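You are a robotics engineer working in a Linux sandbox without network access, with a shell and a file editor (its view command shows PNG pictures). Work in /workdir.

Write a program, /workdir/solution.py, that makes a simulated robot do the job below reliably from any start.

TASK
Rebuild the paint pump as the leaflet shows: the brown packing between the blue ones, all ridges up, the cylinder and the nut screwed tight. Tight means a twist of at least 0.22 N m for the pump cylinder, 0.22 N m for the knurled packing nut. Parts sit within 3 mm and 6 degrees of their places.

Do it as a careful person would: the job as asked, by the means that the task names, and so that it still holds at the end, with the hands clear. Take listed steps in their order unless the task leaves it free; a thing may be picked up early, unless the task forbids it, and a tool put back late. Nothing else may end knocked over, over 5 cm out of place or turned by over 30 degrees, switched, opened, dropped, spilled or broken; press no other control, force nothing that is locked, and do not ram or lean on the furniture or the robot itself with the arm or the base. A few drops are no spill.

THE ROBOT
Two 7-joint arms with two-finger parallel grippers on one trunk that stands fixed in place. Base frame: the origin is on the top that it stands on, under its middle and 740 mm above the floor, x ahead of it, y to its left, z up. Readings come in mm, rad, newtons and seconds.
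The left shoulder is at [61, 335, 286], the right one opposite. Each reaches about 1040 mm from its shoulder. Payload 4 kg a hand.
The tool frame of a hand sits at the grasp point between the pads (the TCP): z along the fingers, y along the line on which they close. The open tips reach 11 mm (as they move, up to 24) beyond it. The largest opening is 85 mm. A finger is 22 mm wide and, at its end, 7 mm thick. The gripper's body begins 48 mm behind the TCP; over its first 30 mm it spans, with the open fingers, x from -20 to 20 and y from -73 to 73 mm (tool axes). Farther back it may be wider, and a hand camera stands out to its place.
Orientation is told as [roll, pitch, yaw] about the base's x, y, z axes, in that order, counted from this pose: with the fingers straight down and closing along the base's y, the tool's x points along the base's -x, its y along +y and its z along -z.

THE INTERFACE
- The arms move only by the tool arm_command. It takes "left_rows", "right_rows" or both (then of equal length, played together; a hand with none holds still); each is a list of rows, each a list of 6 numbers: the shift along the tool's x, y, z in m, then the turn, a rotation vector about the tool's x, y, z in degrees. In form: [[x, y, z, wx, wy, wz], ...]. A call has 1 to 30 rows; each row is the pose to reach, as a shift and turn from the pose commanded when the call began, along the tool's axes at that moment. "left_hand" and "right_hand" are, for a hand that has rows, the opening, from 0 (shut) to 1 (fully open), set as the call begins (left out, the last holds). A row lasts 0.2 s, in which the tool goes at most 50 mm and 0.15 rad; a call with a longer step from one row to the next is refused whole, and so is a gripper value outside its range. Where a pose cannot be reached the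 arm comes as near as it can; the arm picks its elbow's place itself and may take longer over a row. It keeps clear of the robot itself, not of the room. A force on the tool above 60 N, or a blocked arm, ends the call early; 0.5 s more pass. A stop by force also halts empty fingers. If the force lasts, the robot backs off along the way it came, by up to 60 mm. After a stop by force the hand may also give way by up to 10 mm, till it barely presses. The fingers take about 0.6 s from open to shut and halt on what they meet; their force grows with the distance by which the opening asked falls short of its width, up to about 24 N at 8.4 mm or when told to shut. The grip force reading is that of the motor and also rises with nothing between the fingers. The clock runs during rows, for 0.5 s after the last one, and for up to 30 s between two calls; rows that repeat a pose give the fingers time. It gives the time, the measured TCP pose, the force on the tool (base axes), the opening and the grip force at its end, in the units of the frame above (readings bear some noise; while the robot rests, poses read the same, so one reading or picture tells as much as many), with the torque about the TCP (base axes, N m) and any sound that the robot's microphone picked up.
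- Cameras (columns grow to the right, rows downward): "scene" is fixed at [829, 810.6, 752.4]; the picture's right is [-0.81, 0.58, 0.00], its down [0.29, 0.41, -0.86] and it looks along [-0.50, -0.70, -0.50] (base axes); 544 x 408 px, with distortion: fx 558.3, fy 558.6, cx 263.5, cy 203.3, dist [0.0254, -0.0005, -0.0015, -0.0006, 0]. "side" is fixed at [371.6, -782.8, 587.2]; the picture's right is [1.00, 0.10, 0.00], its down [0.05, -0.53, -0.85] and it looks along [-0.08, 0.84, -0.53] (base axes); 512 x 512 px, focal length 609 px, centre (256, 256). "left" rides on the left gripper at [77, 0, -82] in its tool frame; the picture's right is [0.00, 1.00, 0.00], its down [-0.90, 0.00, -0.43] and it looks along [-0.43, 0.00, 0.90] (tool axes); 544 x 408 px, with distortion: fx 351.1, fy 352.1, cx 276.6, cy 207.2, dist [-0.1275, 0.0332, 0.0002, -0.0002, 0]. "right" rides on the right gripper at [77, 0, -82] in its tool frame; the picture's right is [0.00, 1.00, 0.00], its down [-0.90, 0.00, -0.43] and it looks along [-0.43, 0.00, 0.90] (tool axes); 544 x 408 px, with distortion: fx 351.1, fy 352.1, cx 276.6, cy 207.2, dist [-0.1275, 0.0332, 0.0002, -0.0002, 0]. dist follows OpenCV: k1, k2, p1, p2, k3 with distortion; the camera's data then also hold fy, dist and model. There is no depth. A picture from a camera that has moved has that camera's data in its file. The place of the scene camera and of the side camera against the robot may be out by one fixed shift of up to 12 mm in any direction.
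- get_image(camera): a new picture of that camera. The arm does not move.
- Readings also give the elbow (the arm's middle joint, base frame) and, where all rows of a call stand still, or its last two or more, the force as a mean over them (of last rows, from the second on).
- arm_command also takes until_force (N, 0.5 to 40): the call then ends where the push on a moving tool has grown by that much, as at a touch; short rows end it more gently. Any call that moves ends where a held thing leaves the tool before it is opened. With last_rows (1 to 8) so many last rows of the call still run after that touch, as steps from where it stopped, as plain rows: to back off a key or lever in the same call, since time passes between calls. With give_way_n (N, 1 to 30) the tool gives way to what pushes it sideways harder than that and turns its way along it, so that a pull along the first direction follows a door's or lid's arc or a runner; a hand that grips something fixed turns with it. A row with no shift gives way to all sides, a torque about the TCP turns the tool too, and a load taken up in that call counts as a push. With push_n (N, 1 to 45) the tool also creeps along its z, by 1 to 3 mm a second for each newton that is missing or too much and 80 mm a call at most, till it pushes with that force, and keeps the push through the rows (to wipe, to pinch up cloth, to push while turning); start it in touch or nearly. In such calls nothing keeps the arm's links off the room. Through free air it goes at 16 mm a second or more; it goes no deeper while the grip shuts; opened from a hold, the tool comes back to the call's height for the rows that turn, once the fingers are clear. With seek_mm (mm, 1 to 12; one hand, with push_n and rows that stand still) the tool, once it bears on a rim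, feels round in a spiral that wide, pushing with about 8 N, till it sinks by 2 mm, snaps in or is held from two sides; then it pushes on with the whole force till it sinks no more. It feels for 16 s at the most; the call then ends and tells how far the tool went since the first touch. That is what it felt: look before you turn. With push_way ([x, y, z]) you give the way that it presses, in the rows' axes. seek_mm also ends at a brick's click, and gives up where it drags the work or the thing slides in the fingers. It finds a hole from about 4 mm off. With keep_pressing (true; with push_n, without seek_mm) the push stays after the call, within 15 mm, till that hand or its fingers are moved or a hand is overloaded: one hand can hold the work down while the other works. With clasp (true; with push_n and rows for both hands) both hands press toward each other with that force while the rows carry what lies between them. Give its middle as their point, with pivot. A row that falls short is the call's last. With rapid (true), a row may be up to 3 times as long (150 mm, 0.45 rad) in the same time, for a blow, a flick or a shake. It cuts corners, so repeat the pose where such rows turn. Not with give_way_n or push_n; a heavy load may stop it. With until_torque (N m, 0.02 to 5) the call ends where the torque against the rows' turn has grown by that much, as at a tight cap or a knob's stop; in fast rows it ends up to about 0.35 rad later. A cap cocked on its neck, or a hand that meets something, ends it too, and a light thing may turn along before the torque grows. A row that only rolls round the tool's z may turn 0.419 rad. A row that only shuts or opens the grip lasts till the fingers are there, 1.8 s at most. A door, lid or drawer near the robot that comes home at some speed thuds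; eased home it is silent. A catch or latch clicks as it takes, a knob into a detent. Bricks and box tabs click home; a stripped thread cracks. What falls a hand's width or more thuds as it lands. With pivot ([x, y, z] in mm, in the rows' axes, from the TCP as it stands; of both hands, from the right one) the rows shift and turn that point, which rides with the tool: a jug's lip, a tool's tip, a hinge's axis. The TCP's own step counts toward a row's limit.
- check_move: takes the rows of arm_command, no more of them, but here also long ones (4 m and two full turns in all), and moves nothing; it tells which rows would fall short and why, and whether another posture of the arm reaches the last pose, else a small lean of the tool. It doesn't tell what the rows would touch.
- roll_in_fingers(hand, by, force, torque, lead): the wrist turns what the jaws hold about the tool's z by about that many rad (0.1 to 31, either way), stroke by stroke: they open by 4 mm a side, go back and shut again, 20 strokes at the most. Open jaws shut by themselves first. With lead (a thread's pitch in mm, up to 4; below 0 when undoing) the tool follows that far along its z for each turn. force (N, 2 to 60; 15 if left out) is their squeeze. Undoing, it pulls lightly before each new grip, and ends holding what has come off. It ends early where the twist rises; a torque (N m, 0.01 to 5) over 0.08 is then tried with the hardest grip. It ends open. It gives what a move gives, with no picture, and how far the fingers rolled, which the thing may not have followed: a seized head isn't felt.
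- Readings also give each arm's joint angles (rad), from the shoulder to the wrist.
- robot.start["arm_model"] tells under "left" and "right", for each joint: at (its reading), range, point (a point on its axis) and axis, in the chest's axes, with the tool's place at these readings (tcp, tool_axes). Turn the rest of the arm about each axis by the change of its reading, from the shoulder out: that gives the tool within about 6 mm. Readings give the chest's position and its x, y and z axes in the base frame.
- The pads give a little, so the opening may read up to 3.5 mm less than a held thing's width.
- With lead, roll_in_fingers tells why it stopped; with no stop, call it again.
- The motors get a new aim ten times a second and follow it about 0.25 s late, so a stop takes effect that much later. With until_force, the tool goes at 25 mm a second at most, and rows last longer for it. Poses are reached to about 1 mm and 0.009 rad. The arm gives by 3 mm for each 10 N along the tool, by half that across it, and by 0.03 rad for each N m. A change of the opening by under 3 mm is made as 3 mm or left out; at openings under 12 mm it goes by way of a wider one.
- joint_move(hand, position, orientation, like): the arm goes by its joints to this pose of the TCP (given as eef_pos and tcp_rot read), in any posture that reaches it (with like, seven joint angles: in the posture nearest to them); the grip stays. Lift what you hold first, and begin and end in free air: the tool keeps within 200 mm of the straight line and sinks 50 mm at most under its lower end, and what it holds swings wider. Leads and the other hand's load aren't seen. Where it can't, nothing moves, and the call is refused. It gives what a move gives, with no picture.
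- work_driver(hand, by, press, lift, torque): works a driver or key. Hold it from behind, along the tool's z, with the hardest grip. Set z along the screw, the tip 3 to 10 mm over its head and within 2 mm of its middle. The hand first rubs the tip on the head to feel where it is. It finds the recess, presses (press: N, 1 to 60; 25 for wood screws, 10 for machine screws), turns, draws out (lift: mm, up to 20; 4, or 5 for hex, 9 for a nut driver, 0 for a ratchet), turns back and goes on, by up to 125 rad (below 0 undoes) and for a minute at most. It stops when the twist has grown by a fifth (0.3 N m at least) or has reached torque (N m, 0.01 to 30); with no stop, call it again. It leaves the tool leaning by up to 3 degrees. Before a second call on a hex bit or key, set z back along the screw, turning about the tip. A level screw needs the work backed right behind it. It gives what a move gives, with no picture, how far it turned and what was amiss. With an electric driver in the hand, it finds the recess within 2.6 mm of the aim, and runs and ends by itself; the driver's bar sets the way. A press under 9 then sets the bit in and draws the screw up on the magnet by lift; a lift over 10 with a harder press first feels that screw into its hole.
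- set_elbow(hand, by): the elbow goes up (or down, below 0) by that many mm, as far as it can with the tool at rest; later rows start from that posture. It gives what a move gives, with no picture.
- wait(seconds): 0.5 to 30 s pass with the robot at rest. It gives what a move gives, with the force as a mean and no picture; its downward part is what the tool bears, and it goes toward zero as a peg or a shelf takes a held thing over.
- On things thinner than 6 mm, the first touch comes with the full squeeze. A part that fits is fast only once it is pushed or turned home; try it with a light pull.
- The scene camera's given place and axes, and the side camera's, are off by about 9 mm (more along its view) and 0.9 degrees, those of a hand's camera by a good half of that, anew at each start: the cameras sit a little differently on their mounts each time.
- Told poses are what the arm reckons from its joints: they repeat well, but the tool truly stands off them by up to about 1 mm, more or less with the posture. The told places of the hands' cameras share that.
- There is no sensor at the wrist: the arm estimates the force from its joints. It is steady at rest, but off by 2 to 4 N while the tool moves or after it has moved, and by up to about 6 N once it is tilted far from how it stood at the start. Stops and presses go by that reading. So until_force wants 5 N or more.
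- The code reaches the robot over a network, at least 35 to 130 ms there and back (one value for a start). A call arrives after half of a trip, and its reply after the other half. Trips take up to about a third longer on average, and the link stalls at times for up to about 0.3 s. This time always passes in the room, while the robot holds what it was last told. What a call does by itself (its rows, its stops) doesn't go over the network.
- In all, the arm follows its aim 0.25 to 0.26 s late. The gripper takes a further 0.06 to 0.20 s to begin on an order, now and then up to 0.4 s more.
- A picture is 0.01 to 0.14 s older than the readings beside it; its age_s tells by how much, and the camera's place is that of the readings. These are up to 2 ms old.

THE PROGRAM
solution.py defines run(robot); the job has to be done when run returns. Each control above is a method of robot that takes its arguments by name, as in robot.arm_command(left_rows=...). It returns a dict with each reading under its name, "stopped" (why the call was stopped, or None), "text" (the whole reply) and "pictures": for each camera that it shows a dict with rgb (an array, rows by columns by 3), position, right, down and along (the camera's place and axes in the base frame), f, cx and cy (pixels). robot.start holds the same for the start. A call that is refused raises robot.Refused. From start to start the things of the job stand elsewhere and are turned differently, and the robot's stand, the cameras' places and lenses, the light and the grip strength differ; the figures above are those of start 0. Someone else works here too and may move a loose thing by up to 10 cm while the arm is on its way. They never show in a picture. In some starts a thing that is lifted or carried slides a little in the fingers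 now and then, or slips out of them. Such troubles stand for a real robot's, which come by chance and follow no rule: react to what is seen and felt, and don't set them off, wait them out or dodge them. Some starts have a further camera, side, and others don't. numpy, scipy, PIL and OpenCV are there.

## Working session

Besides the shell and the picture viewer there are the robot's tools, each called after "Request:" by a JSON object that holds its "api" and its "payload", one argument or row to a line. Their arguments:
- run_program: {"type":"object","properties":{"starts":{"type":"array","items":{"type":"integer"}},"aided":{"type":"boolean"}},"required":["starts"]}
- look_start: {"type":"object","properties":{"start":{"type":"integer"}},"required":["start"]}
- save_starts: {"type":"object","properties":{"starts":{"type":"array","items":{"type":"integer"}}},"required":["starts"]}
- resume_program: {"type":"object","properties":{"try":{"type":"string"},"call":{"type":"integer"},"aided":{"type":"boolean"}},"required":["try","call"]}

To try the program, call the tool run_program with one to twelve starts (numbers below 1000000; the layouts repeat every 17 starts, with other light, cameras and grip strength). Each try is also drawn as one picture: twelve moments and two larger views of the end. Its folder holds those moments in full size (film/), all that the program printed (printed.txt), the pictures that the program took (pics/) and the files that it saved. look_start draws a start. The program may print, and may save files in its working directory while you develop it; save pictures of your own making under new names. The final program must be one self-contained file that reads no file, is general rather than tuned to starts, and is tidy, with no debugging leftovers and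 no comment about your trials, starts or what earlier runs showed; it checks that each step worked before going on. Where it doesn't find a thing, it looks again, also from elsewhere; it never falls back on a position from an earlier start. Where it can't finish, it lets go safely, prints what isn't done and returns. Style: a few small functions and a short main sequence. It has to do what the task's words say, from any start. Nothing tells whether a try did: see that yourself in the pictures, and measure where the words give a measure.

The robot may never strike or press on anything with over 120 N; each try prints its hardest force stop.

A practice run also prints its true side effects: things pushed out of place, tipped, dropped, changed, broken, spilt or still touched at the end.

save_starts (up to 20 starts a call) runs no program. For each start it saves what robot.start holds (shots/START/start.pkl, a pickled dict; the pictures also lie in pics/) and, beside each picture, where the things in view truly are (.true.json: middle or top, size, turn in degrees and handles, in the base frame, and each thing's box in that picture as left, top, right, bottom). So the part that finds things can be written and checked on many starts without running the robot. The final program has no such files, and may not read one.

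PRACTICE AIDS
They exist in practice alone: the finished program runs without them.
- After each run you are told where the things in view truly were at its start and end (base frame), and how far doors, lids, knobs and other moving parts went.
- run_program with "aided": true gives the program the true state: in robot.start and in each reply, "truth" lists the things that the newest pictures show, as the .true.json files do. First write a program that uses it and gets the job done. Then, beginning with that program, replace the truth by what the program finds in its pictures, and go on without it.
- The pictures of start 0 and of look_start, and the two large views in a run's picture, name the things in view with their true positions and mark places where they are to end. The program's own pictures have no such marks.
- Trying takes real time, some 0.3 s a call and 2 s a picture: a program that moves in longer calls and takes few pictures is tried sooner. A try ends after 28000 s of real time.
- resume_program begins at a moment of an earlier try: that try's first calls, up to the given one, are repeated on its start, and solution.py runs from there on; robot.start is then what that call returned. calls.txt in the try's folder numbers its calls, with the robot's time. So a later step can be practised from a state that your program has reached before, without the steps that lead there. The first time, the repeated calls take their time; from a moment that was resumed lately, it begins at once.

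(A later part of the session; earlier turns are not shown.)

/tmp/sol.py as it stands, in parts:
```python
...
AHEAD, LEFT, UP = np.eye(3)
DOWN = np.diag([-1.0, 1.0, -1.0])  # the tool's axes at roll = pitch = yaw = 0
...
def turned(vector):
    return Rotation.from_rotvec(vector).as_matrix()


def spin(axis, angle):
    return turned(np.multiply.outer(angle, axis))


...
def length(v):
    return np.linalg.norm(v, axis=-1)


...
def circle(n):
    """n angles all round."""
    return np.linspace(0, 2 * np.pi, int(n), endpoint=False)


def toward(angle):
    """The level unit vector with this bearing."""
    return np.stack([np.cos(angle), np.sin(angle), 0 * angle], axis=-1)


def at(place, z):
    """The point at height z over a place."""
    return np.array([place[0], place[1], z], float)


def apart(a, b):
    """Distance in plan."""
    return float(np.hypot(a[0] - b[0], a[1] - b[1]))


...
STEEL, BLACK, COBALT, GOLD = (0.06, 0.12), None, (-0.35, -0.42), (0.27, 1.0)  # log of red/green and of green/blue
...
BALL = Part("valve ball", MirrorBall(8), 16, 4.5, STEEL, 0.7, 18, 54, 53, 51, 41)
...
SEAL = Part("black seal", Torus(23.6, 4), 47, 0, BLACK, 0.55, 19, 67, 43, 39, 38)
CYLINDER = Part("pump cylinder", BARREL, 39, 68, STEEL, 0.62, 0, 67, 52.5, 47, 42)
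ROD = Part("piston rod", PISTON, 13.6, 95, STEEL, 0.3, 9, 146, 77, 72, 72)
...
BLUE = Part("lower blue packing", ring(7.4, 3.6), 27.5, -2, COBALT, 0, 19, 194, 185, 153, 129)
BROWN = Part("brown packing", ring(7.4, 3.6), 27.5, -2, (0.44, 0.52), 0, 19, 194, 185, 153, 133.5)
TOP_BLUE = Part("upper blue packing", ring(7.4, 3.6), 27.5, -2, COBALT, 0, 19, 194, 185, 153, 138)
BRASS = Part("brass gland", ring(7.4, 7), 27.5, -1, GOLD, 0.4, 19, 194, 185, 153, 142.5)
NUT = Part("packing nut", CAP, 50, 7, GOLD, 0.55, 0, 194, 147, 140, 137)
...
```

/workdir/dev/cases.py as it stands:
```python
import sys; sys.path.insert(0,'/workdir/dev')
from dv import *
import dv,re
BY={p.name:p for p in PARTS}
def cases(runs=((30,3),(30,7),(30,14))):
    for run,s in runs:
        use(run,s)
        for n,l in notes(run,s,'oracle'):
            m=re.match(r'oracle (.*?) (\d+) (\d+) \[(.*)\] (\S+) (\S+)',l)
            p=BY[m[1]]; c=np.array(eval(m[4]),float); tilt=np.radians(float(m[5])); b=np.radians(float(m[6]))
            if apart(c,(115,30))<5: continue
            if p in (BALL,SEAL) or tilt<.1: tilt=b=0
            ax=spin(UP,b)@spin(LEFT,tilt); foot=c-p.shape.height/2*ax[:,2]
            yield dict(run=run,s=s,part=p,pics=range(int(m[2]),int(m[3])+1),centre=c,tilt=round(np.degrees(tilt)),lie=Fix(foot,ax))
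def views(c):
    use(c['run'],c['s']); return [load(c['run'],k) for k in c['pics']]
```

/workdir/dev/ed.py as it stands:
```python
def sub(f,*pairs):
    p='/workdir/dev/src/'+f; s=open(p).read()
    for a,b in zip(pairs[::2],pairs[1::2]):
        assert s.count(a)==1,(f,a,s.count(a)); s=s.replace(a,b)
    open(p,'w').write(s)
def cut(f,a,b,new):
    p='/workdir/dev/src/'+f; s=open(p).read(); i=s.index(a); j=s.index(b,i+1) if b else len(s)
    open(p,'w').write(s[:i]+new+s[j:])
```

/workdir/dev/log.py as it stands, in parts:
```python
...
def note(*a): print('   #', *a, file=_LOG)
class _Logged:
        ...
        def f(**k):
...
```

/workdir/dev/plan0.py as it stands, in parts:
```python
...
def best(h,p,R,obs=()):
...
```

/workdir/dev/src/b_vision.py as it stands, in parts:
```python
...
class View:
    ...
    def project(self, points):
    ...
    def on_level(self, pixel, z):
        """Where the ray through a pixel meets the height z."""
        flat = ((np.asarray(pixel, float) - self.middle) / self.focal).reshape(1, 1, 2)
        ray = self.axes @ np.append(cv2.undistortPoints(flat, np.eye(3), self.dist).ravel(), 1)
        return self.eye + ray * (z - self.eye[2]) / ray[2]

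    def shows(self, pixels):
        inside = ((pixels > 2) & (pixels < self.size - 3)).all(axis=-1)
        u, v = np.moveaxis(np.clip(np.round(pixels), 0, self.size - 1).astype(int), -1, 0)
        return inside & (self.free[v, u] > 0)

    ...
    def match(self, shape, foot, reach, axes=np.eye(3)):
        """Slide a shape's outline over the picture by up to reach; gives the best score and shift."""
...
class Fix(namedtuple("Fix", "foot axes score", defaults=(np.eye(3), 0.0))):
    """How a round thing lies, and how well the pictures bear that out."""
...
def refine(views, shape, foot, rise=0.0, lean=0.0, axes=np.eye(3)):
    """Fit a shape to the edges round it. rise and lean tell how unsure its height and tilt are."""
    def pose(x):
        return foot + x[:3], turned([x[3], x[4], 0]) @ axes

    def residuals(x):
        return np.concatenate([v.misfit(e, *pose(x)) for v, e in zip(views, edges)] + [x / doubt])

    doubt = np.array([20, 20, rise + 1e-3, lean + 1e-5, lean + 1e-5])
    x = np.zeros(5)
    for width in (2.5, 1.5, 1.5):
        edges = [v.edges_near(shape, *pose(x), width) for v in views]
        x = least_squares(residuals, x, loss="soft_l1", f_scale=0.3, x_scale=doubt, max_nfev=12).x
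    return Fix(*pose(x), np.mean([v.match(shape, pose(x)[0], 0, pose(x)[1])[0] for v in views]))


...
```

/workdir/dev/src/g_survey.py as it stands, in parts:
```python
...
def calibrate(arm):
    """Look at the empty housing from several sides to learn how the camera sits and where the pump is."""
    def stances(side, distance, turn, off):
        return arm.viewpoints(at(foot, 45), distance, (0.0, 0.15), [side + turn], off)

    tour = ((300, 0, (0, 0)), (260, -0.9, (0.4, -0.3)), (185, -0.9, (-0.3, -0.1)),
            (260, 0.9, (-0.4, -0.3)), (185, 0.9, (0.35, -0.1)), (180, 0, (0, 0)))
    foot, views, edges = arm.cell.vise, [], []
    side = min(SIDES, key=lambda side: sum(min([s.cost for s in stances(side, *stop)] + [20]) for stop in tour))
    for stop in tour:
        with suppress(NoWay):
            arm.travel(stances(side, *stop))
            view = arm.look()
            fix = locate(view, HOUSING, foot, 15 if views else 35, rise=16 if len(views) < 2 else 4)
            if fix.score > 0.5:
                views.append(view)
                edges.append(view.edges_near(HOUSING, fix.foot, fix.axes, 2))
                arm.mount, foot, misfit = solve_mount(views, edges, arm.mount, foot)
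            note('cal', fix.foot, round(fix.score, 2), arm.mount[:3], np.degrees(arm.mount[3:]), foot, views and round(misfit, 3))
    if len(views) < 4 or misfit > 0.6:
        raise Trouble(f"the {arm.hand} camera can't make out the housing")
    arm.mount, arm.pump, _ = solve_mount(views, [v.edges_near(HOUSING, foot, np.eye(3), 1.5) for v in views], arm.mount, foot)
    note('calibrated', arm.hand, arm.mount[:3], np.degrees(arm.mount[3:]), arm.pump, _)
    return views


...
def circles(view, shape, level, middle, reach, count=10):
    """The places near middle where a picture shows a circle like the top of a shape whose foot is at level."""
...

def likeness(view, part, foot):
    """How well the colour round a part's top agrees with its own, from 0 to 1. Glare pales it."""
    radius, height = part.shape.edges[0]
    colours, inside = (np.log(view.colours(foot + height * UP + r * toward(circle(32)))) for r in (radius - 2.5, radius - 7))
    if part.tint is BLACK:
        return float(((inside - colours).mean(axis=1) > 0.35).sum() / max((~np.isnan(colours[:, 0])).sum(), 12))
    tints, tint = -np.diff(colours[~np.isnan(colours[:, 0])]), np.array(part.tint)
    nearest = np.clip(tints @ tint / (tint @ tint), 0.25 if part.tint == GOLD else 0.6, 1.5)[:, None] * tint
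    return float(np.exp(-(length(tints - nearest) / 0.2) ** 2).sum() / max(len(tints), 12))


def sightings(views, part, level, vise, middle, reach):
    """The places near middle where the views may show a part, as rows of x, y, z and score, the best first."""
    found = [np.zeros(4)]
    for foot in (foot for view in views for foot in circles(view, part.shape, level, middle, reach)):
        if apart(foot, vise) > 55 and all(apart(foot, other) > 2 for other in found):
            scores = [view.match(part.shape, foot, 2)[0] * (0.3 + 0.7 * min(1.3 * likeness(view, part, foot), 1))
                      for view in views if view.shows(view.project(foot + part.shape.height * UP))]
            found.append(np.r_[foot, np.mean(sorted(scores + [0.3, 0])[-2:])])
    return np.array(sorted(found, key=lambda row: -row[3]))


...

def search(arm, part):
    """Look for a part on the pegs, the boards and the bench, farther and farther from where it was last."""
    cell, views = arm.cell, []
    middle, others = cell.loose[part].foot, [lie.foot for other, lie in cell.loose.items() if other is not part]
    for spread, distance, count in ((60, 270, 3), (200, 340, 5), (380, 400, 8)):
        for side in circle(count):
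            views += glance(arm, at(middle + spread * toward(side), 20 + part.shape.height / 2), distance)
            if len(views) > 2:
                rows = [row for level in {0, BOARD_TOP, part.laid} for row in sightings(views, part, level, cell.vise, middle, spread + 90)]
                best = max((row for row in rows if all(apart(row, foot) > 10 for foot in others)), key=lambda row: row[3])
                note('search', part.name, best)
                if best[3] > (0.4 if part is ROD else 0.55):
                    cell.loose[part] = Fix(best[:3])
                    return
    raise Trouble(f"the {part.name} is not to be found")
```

View /tmp/a.png

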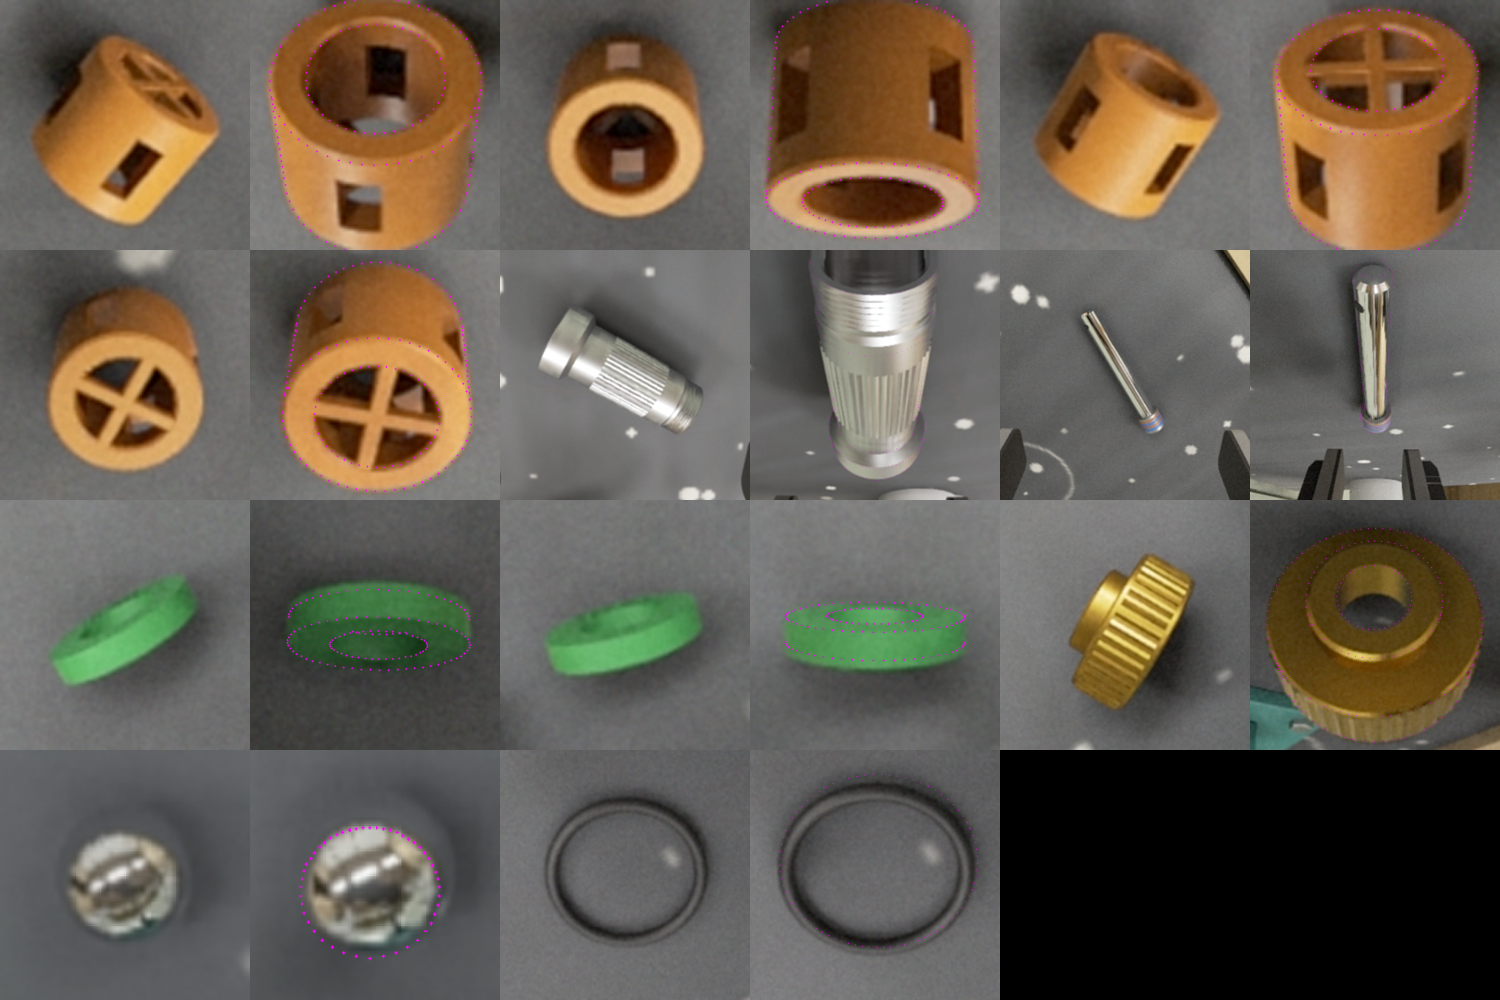

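```bash
cd /workdir && cat > /tmp/e4.py <<'E'
import sys; sys.path.insert(0,'/workdir/dev')
from ed import *
# ---- vision
sub('b_vision.py',
'''        return foot + x[:3], turned([x[3], x[4], 0]) @ axes
''','''        turn = axes @ turned([x[3], x[4], 0])
        return foot + x[:3] + shape.height / 2 * (axes - turn)[:, 2], turn
''',
'''    for width in (2.5, 1.5, 1.5):''','''    for width in (4, 4, 2.5, 1.5, 1.5) if lean > 0.1 else (2.5, 1.5, 1.5):''')
sub('g_survey.py',
'''            note('cal', fix.foot, round(fix.score, 2), arm.mount[:3], np.degrees(arm.mount[3:]), foot, views and round(misfit, 3))
    if len(views) < 4 or misfit > 0.6:''','''            note('cal', fix.foot, round(fix.score, 2), arm.mount[:3], np.degrees(arm.mount[3:]), foot, views and round(misfit, 3))
    if len(views) < 4 or misfit > 1.2:''')
cut('g_survey.py','def likeness(','def sightings','''def likeness(view, part, foot, axes=np.eye(3)):
    """How well the colour round a part's top agrees with its own, from 0 to 1. Glare pales it."""
    radius, height = part.shape.edges[0]
    top = foot + (height - 1.5 * length(axes[2, :2])) * axes[:, 2]
    colours, inside = (np.log(view.colours(top + r * toward(circle(32)) @ axes.T)) for r in (radius - 2.5, radius - 7))
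    if part.tint is BLACK:
        return float(((inside - colours).mean(axis=1) > 0.35).sum() / max((~np.isnan(colours[:, 0])).sum(), 12))
    tints, tint = -np.diff(colours[~np.isnan(colours[:, 0])]), np.array(part.tint)
    nearest = np.clip(tints @ tint / (tint @ tint), 0.25 if part.tint == GOLD else 0.6, 1.5)[:, None] * tint
    return float(np.exp(-(length(tints - nearest) / 0.2) ** 2).sum() / max(len(tints), 12))


def evidence(views, part, foot, axes=np.eye(3), reach=2):
    """How well the two best of some views bear out a part's outline and colour in a pose."""
    shape = part.shape if axes[2, 2] > 0.8 else part.shape.fallen
    scores = [view.match(shape, foot, reach, axes)[0] * (1 if part is ROD else min(0.3 + 0.9 * likeness(view, part, foot, axes), 1))
              for view in views if view.shows(view.project(foot + shape.height * axes[:, 2]))]
    return np.mean(sorted(scores + [0.3, 0])[-2:])


''')
sub('g_survey.py','''            scores = [view.match(part.shape, foot, 2)[0] * (0.3 + 0.7 * min(1.3 * likeness(view, part, foot), 1))
                      for view in views if view.shows(view.project(foot + part.shape.height * UP))]
            found.append(np.r_[foot, np.mean(sorted(scores + [0.3, 0])[-2:])])
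''','''            found.append(np.r_[foot, evidence(views, part, foot)])
''')
cut('g_survey.py','def search(',None,'''# ---------------------------------------------------------------- finding a part that has fallen or was moved

def guesses(view, part, middle, reach):
    """Poses on the bench near middle in which a view may show a part: on either end, or on its side."""
    shape, found = part.shape, []
    for foot in circles(view, shape, 0, middle, reach):
        found.append(Fix(foot))
        if part in (NUT, CYLINDER):
            found.append(Fix(view.on_level(view.project(foot + shape.edges[0, 1] * UP), shape.height), DOWN))
    tiles = np.arange(-reach + min(reach, 50), reach, 100)
    for side, x, y in product([] if part in (BALL, SEAL) else circle(24 + 0.4 * shape.height), tiles, tiles):
        axes = spin(UP, side) @ spin(LEFT, np.pi / 2)
        centre = at(middle + [x, y, 0], shape.radius)
        if (np.abs(view.project(centre) - view.middle) < view.size / 2).all():
            shift = view.match(shape.fallen, centre - shape.height / 2 * axes[:, 2], min(reach, 55), axes)[1]
            found.append(Fix(view.on_level(view.project(centre) + shift, centre[2]) - shape.height / 2 * axes[:, 2], axes))
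    return sorted(found, key=lambda fix: -evidence([view], part, fix.foot, fix.axes))


def identify(views, part, middle, reach, shunned):
    """The pose near middle, but off some places, that the views bear out best."""
    found = [Fix(middle)]
    for view in views:
        tried = []
        for foot, axes, _ in guesses(view, part, middle, reach):
            shape, centre = part.shape if axes[2, 2] > 0 else part.shape.fallen, foot + part.shape.height / 2 * axes[:, 2]
            if len(tried) < 6 and all(apart(centre, c) > 8 or up @ axes[:, 2] < 0.8 for c, up in tried):
                ray = (view.eye - centre) / (view.eye - centre)[2]
                foot = max(foot + np.arange(0, 25, 3)[:, None] * ray, key=lambda foot: evidence(views, part, foot, axes))
                fix = refine(views, shape, foot, 3, 0.3 * (part is not BALL), axes)
                if all(apart(fix.foot, place) > 15 for place in shunned):
                    tried.append((centre, axes[:, 2]))
                    found.append(fix._replace(score=evidence(views, part, fix.foot, fix.axes, 0)))
    return max(found, key=lambda fix: fix.score)
''')
E
python3 /tmp/e4.py; cat > dev/tid.py <<'E'
import sys,time; sys.path.insert(0,'/workdir/dev')
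from cases import *
rng=np.random.default_rng(0)
allc=list(cases())
for i,c in enumerate(allc):
    p=c['part']
    if i%2!=int(sys.argv[1]) or (p in (BLUE,TOP_BLUE,BRASS,BROWN) and c['s']==3): continue
    vs=views(c); out=f"{i:2d} {c['s']:2d} {p.name[-8:]:8s} {c['tilt']:3d}"
    for part_views,reach in ((vs[:3],150),(vs[-3:],20)):
        t=time.time(); f=identify(part_views,p,at(c['centre']+rng.uniform(-1,1,3)*reach*.4,0),reach,[])
        mid=f.foot+p.shape.height/2*f.up
        out+=f" | {f.score:.2f} err {length(mid-c['centre']):5.1f} dz {mid[2]-c['centre'][2]:4.1f} ang {np.degrees(np.arccos(np.clip(f.up@c['lie'].up,-1,1))):3.0f} {time.time()-t:3.0f}s"
    print(out,flush=True)
E
(python3 dev/tid.py 0 > /tmp/r1.txt 2>&1 &  python3 dev/tid.py 1 > /tmp/r2.txt 2>&1; wait); cat /tmp/r1.txt /tmp/r2.txt | sort -k3,4 -s
```

```text
39  7  packing   0 | 0.94 err   2.4 dz  2.3 ang   1   7s | 0.95 err   1.4 dz  1.4 ang   1   3s
41  7  packing   0 | 0.92 err   1.8 dz  1.6 ang   0   8s | 0.95 err   1.7 dz  1.5 ang   1   3s
43  7  packing   0 | 0.93 err   1.8 dz  1.5 ang   2   8s | 0.95 err   2.1 dz  1.9 ang   2   3s
40  7  packing 180 | 0.91 err   1.1 dz  1.1 ang 180   8s | 0.94 err   1.4 dz  1.3 ang 180   3s
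42  7  packing 180 | 0.93 err   1.1 dz  1.1 ang 178   7s | 0.95 err   2.3 dz  2.3 ang 178   3s
 7  3 ack seal   0 | 0.61 err   4.5 dz -3.8 ang  16   2s | 0.80 err   2.7 dz -1.8 ang   6   1s
29  7 ack seal   0 | 0.54 err   1.2 dz  0.0 ang  14   2s | 0.83 err   2.4 dz -2.2 ang   5   2s
55 14 ack seal   0 | 0.58 err   3.7 dz  3.1 ang  13   2s | 0.78 err   2.4 dz -2.0 ang   9   2s
 8  3 cylinder   0 | 0.81 err   1.3 dz  1.1 ang   0  32s | 0.85 err   1.5 dz  1.3 ang   0   8s
31  7 cylinder   0 | 0.86 err   0.5 dz  0.0 ang   0  36s | 0.82 err   0.6 dz  0.3 ang   0   8s
57 14 cylinder   0 | 0.80 err   1.2 dz  1.2 ang   0  34s | 0.83 err   0.8 dz  0.3 ang   0   8s
30  7 cylinder  94 | 0.53 err   2.2 dz  1.5 ang   0  37s | 0.49 err   1.3 dz -0.8 ang   1   8s
56 14 cylinder  94 | 0.46 err   2.2 dz  0.1 ang   5  30s | 0.48 err   5.3 dz  1.8 ang   3   9s
12  3 en gland   0 | 0.92 err   0.8 dz  0.4 ang   1   8s | 0.91 err   1.4 dz  1.2 ang   1   3s
34  7 en gland 180 | 0.90 err   0.3 dz -0.1 ang 178   7s | 0.93 err   1.2 dz  1.1 ang 178   3s
36  7 en gland  90 | 0.65 err   1.7 dz -1.6 ang   1   8s | 0.64 err   3.4 dz  3.4 ang 178   3s
38  7 en gland   0 | 0.92 err   0.8 dz  0.8 ang   1   6s | 0.92 err   0.8 dz  0.8 ang   1   3s
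11  3 en gland 180 | 0.90 err   1.1 dz  0.9 ang 179   6s | 0.93 err   1.0 dz  0.7 ang 179   3s
35  7 en gland  90 | 0.63 err   0.4 dz  0.1 ang   4   7s | 0.66 err   1.9 dz  1.7 ang 176   3s
37  7 en gland   0 | 0.91 err   1.0 dz  0.5 ang   0   8s | 0.93 err   1.4 dz  1.2 ang   0   3s
22  3 king nut   0 | 0.86 err   2.2 dz -2.1 ang   3  15s | 0.83 err   2.5 dz -2.3 ang   3   5s
46  7 king nut  90 | 0.72 err   1.1 dz -1.1 ang   1  14s | 0.68 err   2.3 dz -2.3 ang   2   5s
21  3 king nut   0 | 0.86 err   1.2 dz -0.4 ang   2  14s | 0.84 err   1.3 dz -0.7 ang   2   5s
47  7 king nut   0 | 0.85 err   0.7 dz -0.1 ang   1  14s | 0.89 err   0.7 dz -0.5 ang   1   5s
 4  3 ll guide   0 | 0.66 err   0.9 dz -0.3 ang   1  11s | 0.75 err   0.8 dz -0.2 ang   1   4s
 6  3 ll guide   0 | 0.83 err   0.8 dz -0.7 ang   1   8s | 0.80 err   0.6 dz  0.2 ang   0   4s
26  7 ll guide 180 | 0.92 err   0.5 dz -0.1 ang 179  10s | 0.90 err   0.7 dz -0.3 ang 180   4s
28  7 ll guide   0 | 0.83 err   0.3 dz -0.0 ang   1  10s | 0.83 err   0.4 dz -0.3 ang   0   4s
52 14 ll guide 180 | 0.90 err   1.6 dz -1.5 ang 179  10s | 0.92 err   0.5 dz -0.4 ang 179   4s
54 14 ll guide   0 | 0.79 err   0.7 dz -0.4 ang   1  10s | 0.84 err   0.7 dz -0.6 ang   1   4s
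 5  3 ll guide  90 | 0.76 err   1.1 dz -0.6 ang 178  10s | 0.82 err   1.0 dz  0.1 ang   4   4s
25  7 ll guide  90 | 0.71 err   0.9 dz -0.6 ang   1  10s | 0.73 err   0.9 dz  0.8 ang 179   4s
27  7 ll guide  90 | 0.74 err   0.8 dz  0.7 ang   1  10s | 0.77 err   0.4 dz -0.0 ang 179   4s
51 14 ll guide  90 | 0.76 err   1.0 dz  0.2 ang   2  10s | 0.72 err   0.7 dz -0.3 ang   1   4s
53 14 ll guide  90 | 0.81 err   0.8 dz -0.6 ang   1  10s | 0.81 err   0.5 dz -0.2 ang 179   4s
24  7 lve ball   0 | 0.86 err  96.0 dz -6.5 ang   0   1s | 0.75 err   2.5 dz  2.5 ang   0   1s
50 14 lve ball   0 | 0.77 err   0.4 dz -0.2 ang   0   1s | 0.69 err   1.0 dz  0.9 ang   0   1s
 3  3 lve ball   0 | 0.84 err  87.1 dz -8.2 ang   0   1s | 0.80 err   1.2 dz  1.2 ang   0   1s
 0  3 lve seat 180 | 0.75 err   3.8 dz -3.5 ang 179   6s | 0.77 err   1.0 dz  1.0 ang 178   3s
 2  3 lve seat   0 | 0.75 err   1.6 dz -1.4 ang   1   6s | 0.83 err   0.6 dz -0.5 ang   1   3s
48 14 lve seat  90 | 0.83 err 138.7 dz  9.6 ang 134   6s | 0.62 err   0.8 dz -0.1 ang 179   3s
 1  3 lve seat   0 | 0.83 err   1.3 dz -0.9 ang  17   6s | 0.83 err   1.3 dz  1.3 ang   4   3s
23  7 lve seat   0 | 0.78 err   0.6 dz -0.0 ang   7   6s | 0.86 err   0.5 dz  0.3 ang   2   3s
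49 14 lve seat   0 | 0.78 err   1.6 dz -1.0 ang   8   6s | 0.92 err   1.5 dz -1.4 ang  13   3s
44  7 ss gland 180 | 0.87 err   2.0 dz -1.7 ang 179   8s | 0.93 err   1.4 dz -1.1 ang 176   4s
45  7 ss gland   0 | 0.93 err   1.2 dz -0.7 ang   1   7s | 0.92 err   1.2 dz -0.8 ang   1   3s
10  3 ston rod   0 | 0.68 err   0.7 dz -0.1 ang   0  29s | 0.65 err   1.1 dz -0.0 ang   0   6s
32  7 ston rod  92 | 0.58 err   2.2 dz -0.3 ang   2  31s | 0.59 err   2.5 dz -2.1 ang   1   7s
 9  3 ston rod  92 | 0.72 err   2.6 dz -1.0 ang   1  25s | 0.61 err   2.0 dz  1.5 ang   2   6s
33  7 ston rod   0 | 0.69 err   1.1 dz  0.9 ang   0  26s | 0.76 err   1.3 dz  1.2 ang   0   6s
```

```bash
cd /workdir && wc -l dev/src/*.py && cat dev/src/a_head.py dev/src/b_vision.py dev/src/c_arm.py
```

```text
   70 dev/src/a_head.py
  230 dev/src/b_vision.py
   96 dev/src/c_arm.py
  117 dev/src/d_plan.py
   46 dev/src/e_parts.py
  185 dev/src/f_cell.py
  237 dev/src/g_survey.py
  297 dev/src/h_job.py
 1278 total
"""Rebuild the paint pump in the leaflet's order. Lengths are in mm, angles in rad."""
from collections import namedtuple
from contextlib import suppress
from functools import cached_property
from itertools import islice, product

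import cv2
import numpy as np
from scipy.optimize import least_squares
from scipy.spatial.transform import Rotation

AHEAD, LEFT, UP = np.eye(3)
DOWN = np.diag([-1.0, 1.0, -1.0])  # the tool's axes at roll = pitch = yaw = 0
CHANCE = np.random.default_rng(0)


class Trouble(Exception):
    """A step that could not be done."""


class NoWay(Trouble):
    """An arm can't get to a place."""


class Lost(Trouble):
    """A part is not where it was taken to be."""


def turned(vector):
    return Rotation.from_rotvec(vector).as_matrix()


def spin(axis, angle):
    return turned(np.multiply.outer(angle, axis))


def wrap(angle):
    return (angle + np.pi) % (2 * np.pi) - np.pi


def length(v):
    return np.linalg.norm(v, axis=-1)


def unit(v):
    return v / length(v)[..., None]


def circle(n):
    """n angles all round."""
    return np.linspace(0, 2 * np.pi, int(n), endpoint=False)


def toward(angle):
    """The level unit vector with this bearing."""
    return np.stack([np.cos(angle), np.sin(angle), 0 * angle], axis=-1)


def at(place, z):
    """The point at height z over a place."""
    return np.array([place[0], place[1], z], float)


def apart(a, b):
    """Distance in plan."""
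    return float(np.hypot(a[0] - b[0], a[1] - b[1]))


def bearing(v):
    return float(np.arctan2(v[1], v[0]))

# ---------------------------------------------------------------- seeing round things

class Shape:
    """A solid of revolution: its half section as (radius, height) corners, the corners that
    show as edges (the clearest first), and the upright walls whose flanks show."""

    def __init__(self, section, edges, walls=()):
        self.section, self.corners = np.array(section, float), list(edges)
        self.edges, self.walls = self.section[self.corners], walls
        self.radius, self.height = self.section.max(axis=0)
        solid = np.zeros((1500, 300), np.uint8)
        cv2.fillPoly(solid, [np.round((self.section + [0, 10]) * 10).astype(np.int32)], 1)
        self.solid = cv2.erode(solid, np.ones((3, 3), np.uint8))

    @cached_property
    def fallen(self):
        """The same with all its outer walls and the edges of its underside."""
        walls = [(r, low + 1, high - 1) for (r, low), (next_r, high) in zip(self.section, self.section[1:])
                 if abs(next_r - r) < 0.5 and high > low + 6]
        return Shape(self.section, [k for k in dict.fromkeys([1, *self.corners, 0]) if self.section[k, 0]], walls)

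    def depth(self, up):
        """How far it reaches below its foot when its axis points along up."""
        return (self.section[:, 0] * np.hypot(*up[:2]) - self.section[:, 1] * up[2]).max()

    def outline(self, eye):
        """Points and tangents of the edges that can be seen from eye, in the shape's frame."""
        points, tangents = [], []
        for r, z in self.edges:
            out = toward(circle(24 + 2.5 * r))
            points.append(r * out + z * UP)
            tangents.append(np.cross(UP, out))
        for r, low, high in self.walls:
            if np.hypot(*eye[:2]) > 1.5 * r:
                z = np.arange(low, high, 1.5)
                for a in bearing(eye) + np.arccos(r / np.hypot(*eye[:2])) * np.array([-1, 1]):
                    points.append(np.c_[r * np.cos(a) + 0 * z, r * np.sin(a) + 0 * z, z])
                    tangents.append(np.tile(UP, (len(z), 1)))
        points, tangents = np.vstack(points), np.vstack(tangents)
        steps = np.r_[np.arange(0.4, 5, 0.4), np.arange(5, 110, 1.5)]
        ray = points[:, None] + unit(eye - points)[:, None] * steps[:, None]
        row = np.clip(np.round((ray[..., 2] + 10) * 10), 0, 1499).astype(int)
        column = np.clip(np.round(np.hypot(ray[..., 0], ray[..., 1]) * 10), 0, 299).astype(int)
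        seen = ~self.solid[row, column].any(axis=1)
        return points[seen], tangents[seen]


class Torus(Shape):
    def __init__(self, radius, height):
        super().__init__([(radius, height / 2), (radius - height / 2, 0), (radius - height / 2, height)], [0])

    def outline(self, eye):
        out = toward(circle(80))
        middle = out * (self.radius - self.height / 2) + self.height / 2 * UP
        across = unit(np.cross(np.cross(UP, out), eye - middle)) * self.height / 2
        return middle + across, np.cross(UP, out)


class MirrorBall(Shape):
    """What shows of a polished ball is the mirrored rim of what it rests on."""

    def __init__(self, radius):
        super().__init__([(0.8 * radius, 1.2 * radius), (radius, radius), (0, 0), (0, 2 * radius)], [0])

    def outline(self, eye):
        points = self.radius * (UP + unit(unit(eye - self.radius * UP) + unit(toward(circle(48)) - 0.27 * UP)))
        return points, unit(np.roll(points, -1, axis=0) - np.roll(points, 1, axis=0))


class View:
    """A picture and the pose of its camera, corrected by the error of the camera's mount."""

    def __init__(self, picture, mount=np.zeros(6)):
        self.rgb = picture["rgb"]
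        self.size = np.array(self.rgb.shape[1::-1])
        self.focal = np.array([picture["f"], picture.get("fy", picture["f"])])
        self.middle = np.array([picture["cx"], picture["cy"]])
        self.dist = np.array(picture.get("dist", np.zeros(5)), float)
        self.told = (np.array(picture["position"], float),
                     np.array([picture[k] for k in ("right", "down", "along")], float).T)
        self.free = np.ones(self.rgb.shape[:2], np.uint8)
        self.remount(mount)

    def remount(self, mount):
        position, axes = self.told
        self.eye, self.axes = position + axes @ mount[:3], axes @ turned(mount[3:])

    def project(self, points):
        local = (np.asarray(points, float) - self.eye) @ self.axes
        depth = np.maximum(local[..., 2], 1.0)
        x, y = np.clip(local[..., 0] / depth, -2, 2), np.clip(local[..., 1] / depth, -2, 2)
        k1, k2, p1, p2, k3 = self.dist
        r = x * x + y * y
        gain = 1 + r * (k1 + r * (k2 + r * k3))
        bent = np.stack([x * gain + 2 * p1 * x * y + p2 * (r + 2 * x * x),
                         y * gain + p1 * (r + 2 * y * y) + 2 * p2 * x * y], axis=-1)
        return bent * self.focal + self.middle

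    def on_level(self, pixel, z):
        """Where the ray through a pixel meets the height z."""
        flat = ((np.asarray(pixel, float) - self.middle) / self.focal).reshape(1, 1, 2)
        ray = self.axes @ np.append(cv2.undistortPoints(flat, np.eye(3), self.dist).ravel(), 1)
        return self.eye + ray * (z - self.eye[2]) / ray[2]

    def shows(self, pixels):
        inside = ((pixels > 2) & (pixels < self.size - 3)).all(axis=-1)
        u, v = np.moveaxis(np.clip(np.round(pixels), 0, self.size - 1).astype(int), -1, 0)
        return inside & (self.free[v, u] > 0)

    def colours(self, points):
        """The colours at some points; NaN where they don't show."""
        pixels = self.project(points)
        u, v = np.moveaxis(np.clip(np.round(pixels), 0, self.size - 1).astype(int), -1, 0)
        return np.where(self.shows(pixels)[..., None], self.blurred[v, u], np.nan)

    def scale(self, point):
        """Pixels to the millimetre at a point."""
        return self.focal[0] / np.linalg.norm(point - self.eye)

    @cached_property
    def blurred(self):
        return cv2.GaussianBlur(self.rgb.astype(np.float32), (0, 0), 0.8) + 5

    @cached_property
    def smooth(self):
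        return np.sqrt(self.blurred + 5) * (20 / np.sqrt(np.percentile(self.blurred, 70) / 135))

    @cached_property
    def edge_maps(self):
        """For twelve directions, how clearly an edge with that normal runs through each pixel."""
        gx = cv2.Sobel(self.smooth, -1, 1, 0, scale=0.125)
        gy = cv2.Sobel(self.smooth, -1, 0, 1, scale=0.125)
        xx, xy, yy = (gx * gx).sum(2), (gx * gy).sum(2), (gy * gy).sum(2)
        total = xx + yy + 1e-3
        maps = []
        for a in np.arange(12) * np.pi / 12:
            share = (xx * np.cos(a) ** 2 + xy * np.sin(2 * a) + yy * np.sin(a) ** 2) / total
            maps.append((share ** 4 * total / (total + 16) * self.free).astype(np.float32))
        return maps

    def trace(self, shape, foot, axes=np.eye(3)):
        """A shape's outline as it would show: its points, their pixels and normals there."""
        points, tangents = shape.outline((self.eye - foot) @ axes)
        world = foot + points @ axes.T
        pixels = self.project(world)
        along = unit(self.project(world + 0.1 * tangents @ axes.T) - pixels + 1e-9)
        return points, pixels, np.c_[along[:, 1], -along[:, 0]]

    def match(self, shape, foot, reach, axes=np.eye(3)):
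        """Slide a shape's outline over the picture by up to reach; gives the best score and shift."""
        _, pixels, normals = self.trace(shape, foot, axes)
        n = int(np.ceil(reach * self.scale(foot + shape.height * UP)))
        bins = np.round(np.arctan2(normals[:, 1], normals[:, 0]) * 12 / np.pi).astype(int) % 12
        votes, count = np.zeros((2, 2 * n + 1, 2 * n + 1), np.float32)
        for pixel, k in zip(np.round(pixels).astype(int), bins):
            (u0, v0), (u1, v1) = np.clip(pixel - n, 0, self.size), np.clip(pixel + n + 1, 0, self.size)
            window = np.s_[v0 - pixel[1] + n:v1 - pixel[1] + n, u0 - pixel[0] + n:u1 - pixel[0] + n]
            if u1 > u0 and v1 > v0:
                votes[window] += self.edge_maps[k][v0:v1, u0:u1]
                count[window] += self.free[v0:v1, u0:u1]
        score = votes / np.maximum(count, 0.7 * len(pixels) + 1)
        v, u = np.unravel_index(score.argmax(), score.shape)
        return float(score[v, u]), np.array([u - n, v - n], float)

    def edges_near(self, shape, foot, axes, width):
        """The edges within width pixels of a shape's outline: its points, their pixels and normals."""
        points, pixels, normals = self.trace(shape, foot, axes)
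        steps = np.arange(-width - 0.75, width + 0.76, 0.25)
        line = (pixels[:, None] + normals[:, None] * steps[:, None]).astype(np.float32)
        colour = cv2.remap(self.smooth, line[..., 0], line[..., 1], cv2.INTER_CUBIC)
        slope = np.linalg.norm(colour[:, 6:] - colour[:, :-6], axis=2)
        peak = slope.argmax(axis=1)
        good = (peak > 0) & (peak < slope.shape[1] - 1) & (slope.max(axis=1) > 5) & self.shows(pixels)
        found = pixels + normals * steps[peak + 3, None]
        return points[good], found[good], normals[good]

    def misfit(self, edges, foot, axes=np.eye(3)):
        points, pixels, normals = edges
        return ((self.project(foot + points @ axes.T) - pixels) * normals).sum(axis=1)


class Fix(namedtuple("Fix", "foot axes score", defaults=(np.eye(3), 0.0))):
    """How a round thing lies, and how well the pictures bear that out."""

    up = property(lambda self: self.axes[:, 2])
    tilt = property(lambda self: np.arccos(np.clip(self.axes[2, 2], -1, 1)))


def refine(views, shape, foot, rise=0.0, lean=0.0, axes=np.eye(3)):
    """Fit a shape to the edges round it. rise and lean tell how unsure its height and tilt are."""
    def pose(x):
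        turn = axes @ turned([x[3], x[4], 0])
        return foot + x[:3] + shape.height / 2 * (axes - turn)[:, 2], turn

    def residuals(x):
        return np.concatenate([v.misfit(e, *pose(x)) for v, e in zip(views, edges)] + [x / doubt])

    doubt = np.array([20, 20, rise + 1e-3, lean + 1e-5, lean + 1e-5])
    x = np.zeros(5)
    for width in (4, 4, 2.5, 1.5, 1.5) if lean > 0.1 else (2.5, 1.5, 1.5):
        edges = [v.edges_near(shape, *pose(x), width) for v in views]
        x = least_squares(residuals, x, loss="soft_l1", f_scale=0.3, x_scale=doubt, max_nfev=12).x
    return Fix(*pose(x), np.mean([v.match(shape, pose(x)[0], 0, pose(x)[1])[0] for v in views]))


def locate(view, shape, foot, reach, rise=0.0, lean=0.0, axes=np.eye(3)):
    """Find a shape within reach of a guess for its foot."""
    best = None
    for dz in np.linspace(-rise, rise, 2 * int(rise / 4) + 1) if rise >= 4 else [0.0]:
        guess = foot + dz * UP
        for span in (reach, min(reach, 3)):
            score, shift = view.match(shape, guess, span, axes)
            edge = guess + axes[:, 2] * shape.edges[:, 1].mean()
            guess = guess + view.on_level(view.project(edge) + shift, edge[2]) - edge
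        if best is None or score > best[0]:
            best = score, guess
    return refine([view], shape, best[1], rise, lean, axes)


def solve_mount(views, edges, mount, foot):
    """Fit the camera's mount and the place of a thing on the bench to its edges in several views."""
    def residuals(x):
        for view in views:
            view.remount(x[:6])
        return np.concatenate([v.misfit(e, at(x[6:], 0)) for v, e in zip(views, edges)] + [x[:6] / doubt[:6]])

    doubt = np.array([6, 6, 10, 0.01, 0.01, 0.01, 10, 10])
    x = least_squares(residuals, np.r_[mount, foot[:2]], loss="soft_l1", f_scale=0.3, x_scale=doubt, max_nfev=25).x
    return x[:6], at(x[6:], 0), float(np.median(np.abs(residuals(x))))


# ---------------------------------------------------------------- the arms' geometry

UPPER_ARM, FOREARM, HAND = 420.8, 314.4, 309.5
JOINT_LIMITS = np.array([3.054, 2.199, 3.054, 2.53, 3.054, 2.042, 3.054])
JOINT_EASE = np.array([2.5, 1.7, 2.4, 2.4, 2.2, 1.7, 1.5])  # beyond these the elbow is apt to swing
SHOULDER = {"left": np.array([60.0, 330, 286]), "right": np.array([60.0, -330, 286])}
SENSE = {"left": np.array([-1.0, 1, 1, 1, 1, 1, 1]), "right": np.array([1.0, 1, -1, 1, -1, 1, -1])}
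SWIVELS = np.linspace(-0.9, 0.9, 13)
CAMERA = np.array([77.0, 0, -82])
CAMERA_TILT = 0.4456
CAMERA_AXES = spin(LEFT, -CAMERA_TILT) @ spin(UP, np.pi / 2)  # right, down and along, in the tool's frame


def tip_reach(width):
    """How far the fingertips stand beyond the TCP at an opening."""
    return np.sqrt(57.15 ** 2 - (width / 2 - 5.3) ** 2) - 33.05


def hand_axes(side, lean=0.0):
    """Fingers down, the camera toward the bearing side, the hand's top leaning that way by lean."""
    return spin(UP, side - np.pi) @ spin(LEFT, -lean) @ DOWN


def hand_boxes(width):
    """The fingers, the gripper and its camera: lowest and highest corners in the tool's frame."""
    y = width / 2
    return np.array([[[-11, -y - 9, -15], [11, y + 9, 24]], [[-20, -y - 34, -80], [20, y + 34, -15]],
                     [[-30, -45, -95], [30, 45, -78]], [[-38, -38, -145], [38, 38, -90]],
                     [[30, -18, -125], [98, 18, -76]], [[-56, -22, -122], [-30, 22, -80]],
                     [[0, -46, -170], [78, 46, -138]]])


def skeleton(hand, joints):
    """Elbow, wrist, TCP and tool axes of postures."""
    a = (joints * SENSE[hand]).T
    upper = spin(UP, a[0]) @ spin(LEFT, a[1])
    fore = upper @ spin(UP, a[2]) @ spin(LEFT, a[3])
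    axes = fore @ spin(UP, a[4]) @ spin(LEFT, a[5]) @ spin(UP, a[6] + np.pi)
    elbow = SHOULDER[hand] + UPPER_ARM * upper[..., 2]
    wrist = elbow + FOREARM * fore[..., 2]
    return elbow, wrist, wrist + HAND * axes[..., 2], axes


def postures(hand, tcp, axes):
    """The joint angles for a pose, by the elbow's swivel and by the eight ways to bend the arm."""
    reach = tcp - HAND * axes[:, 2] - SHOULDER[hand]
    span, line = length(reach), unit(reach)
    over = unit(UP - line[2] * line)
    along = (UPPER_ARM ** 2 - FOREARM ** 2 + span ** 2) / (2 * span)
    upper = along * line + np.sqrt(UPPER_ARM ** 2 - along ** 2) * (
        np.outer(np.cos(SWIVELS), over) + np.outer(np.sin(SWIVELS), np.cross(line, over)))
    frame, angles = np.tile(np.eye(3), (len(SWIVELS), 1, 1)), []
    for link in (upper, reach - upper, axes[:, 2], -axes[:, 0]):
        x, y, z = (link[..., None] * frame).sum(axis=1).T
        angles += [np.arctan2(y, x), np.arctan2(np.hypot(x, y), z)]
        frame = frame @ spin(UP, angles[-2]) @ spin(LEFT, angles[-1])
    flips = np.array(list(product((0, 1), repeat=3))) @ np.eye(7)[1::2]
    shifts = np.pi * (np.roll(flips, 1, axis=1) + np.roll(flips, -1, axis=1))
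    return wrap(np.array(angles[:7]).T[:, None] * (1 - 2 * flips) + shifts) * SENSE[hand]


def beads(a, b, radius):
    """Spheres (x, y, z, radius) that fill a rod from a to b."""
    n = int(length(np.subtract(b, a)) / (0.8 * radius)) + 2
    return np.c_[np.linspace(a, b, n), np.full(n, radius)]


def arm_beads(hand, joints):
    elbow, wrist, tcp, axes = skeleton(hand, joints)
    return np.vstack([beads(SHOULDER[hand], elbow, 56), beads(elbow, wrist, 54), beads(wrist, tcp - 170 * axes[:, 2], 50),
                      beads(tcp - 170 * axes[:, 2], tcp - 40 * axes[:, 2], 75), beads(tcp, tcp + axes @ CAMERA, 45)])


# The mast with a fence behind it, so that the arms pass in front; its foot; the arms' own feet.
TRUNK = np.vstack([beads([-6, 0, 100], [-110, 0, 1000], 23), beads([-85, 0, 80], [-85, 0, 90], 40),
                   *(beads([x, 0, 300], [x - 60, 0, 800], 40) for x in (-120, -260)),
                   *(beads([66, y, 98], [-60, y, 84], 10) for y in (-17, 0, 17)),
                   *(beads(at(p, 22), at(0.6 * p, 62), 23) for p in 31 * toward(circle(9))),
                   *(beads(at(p, 0), p, 52) for p in SHOULDER.values())])


def rod_gap(a, b, radius, spheres):
    """The least distances from rods to a set of spheres."""
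    offset, along = spheres[:, :3] - a[:, None], (b - a)[:, None]
    share = np.clip((offset * along).sum(axis=2) / (1e-6 + (along * along).sum(axis=2)), 0, 1)
    return (length(offset - share[..., None] * along) - spheres[:, 3]).min(axis=1) - radius


def hand_gap(tcp, axes, width, spheres):
    """The least distances from the hand, in several poses, to a set of spheres."""
    near = spheres[(length(spheres[:, :3] - tcp[:, None]) - spheres[:, 3]).min(axis=0) < 230]
    local, boxes = ((near[:, :3] - tcp[:, None]) @ axes)[:, :, None], hand_boxes(width)
    outside = np.maximum(np.maximum(boxes[:, 0] - local, local - boxes[:, 1]), 0)
    return (length(outside) - near[:, 3:]).min(axis=(1, 2), initial=60)
```

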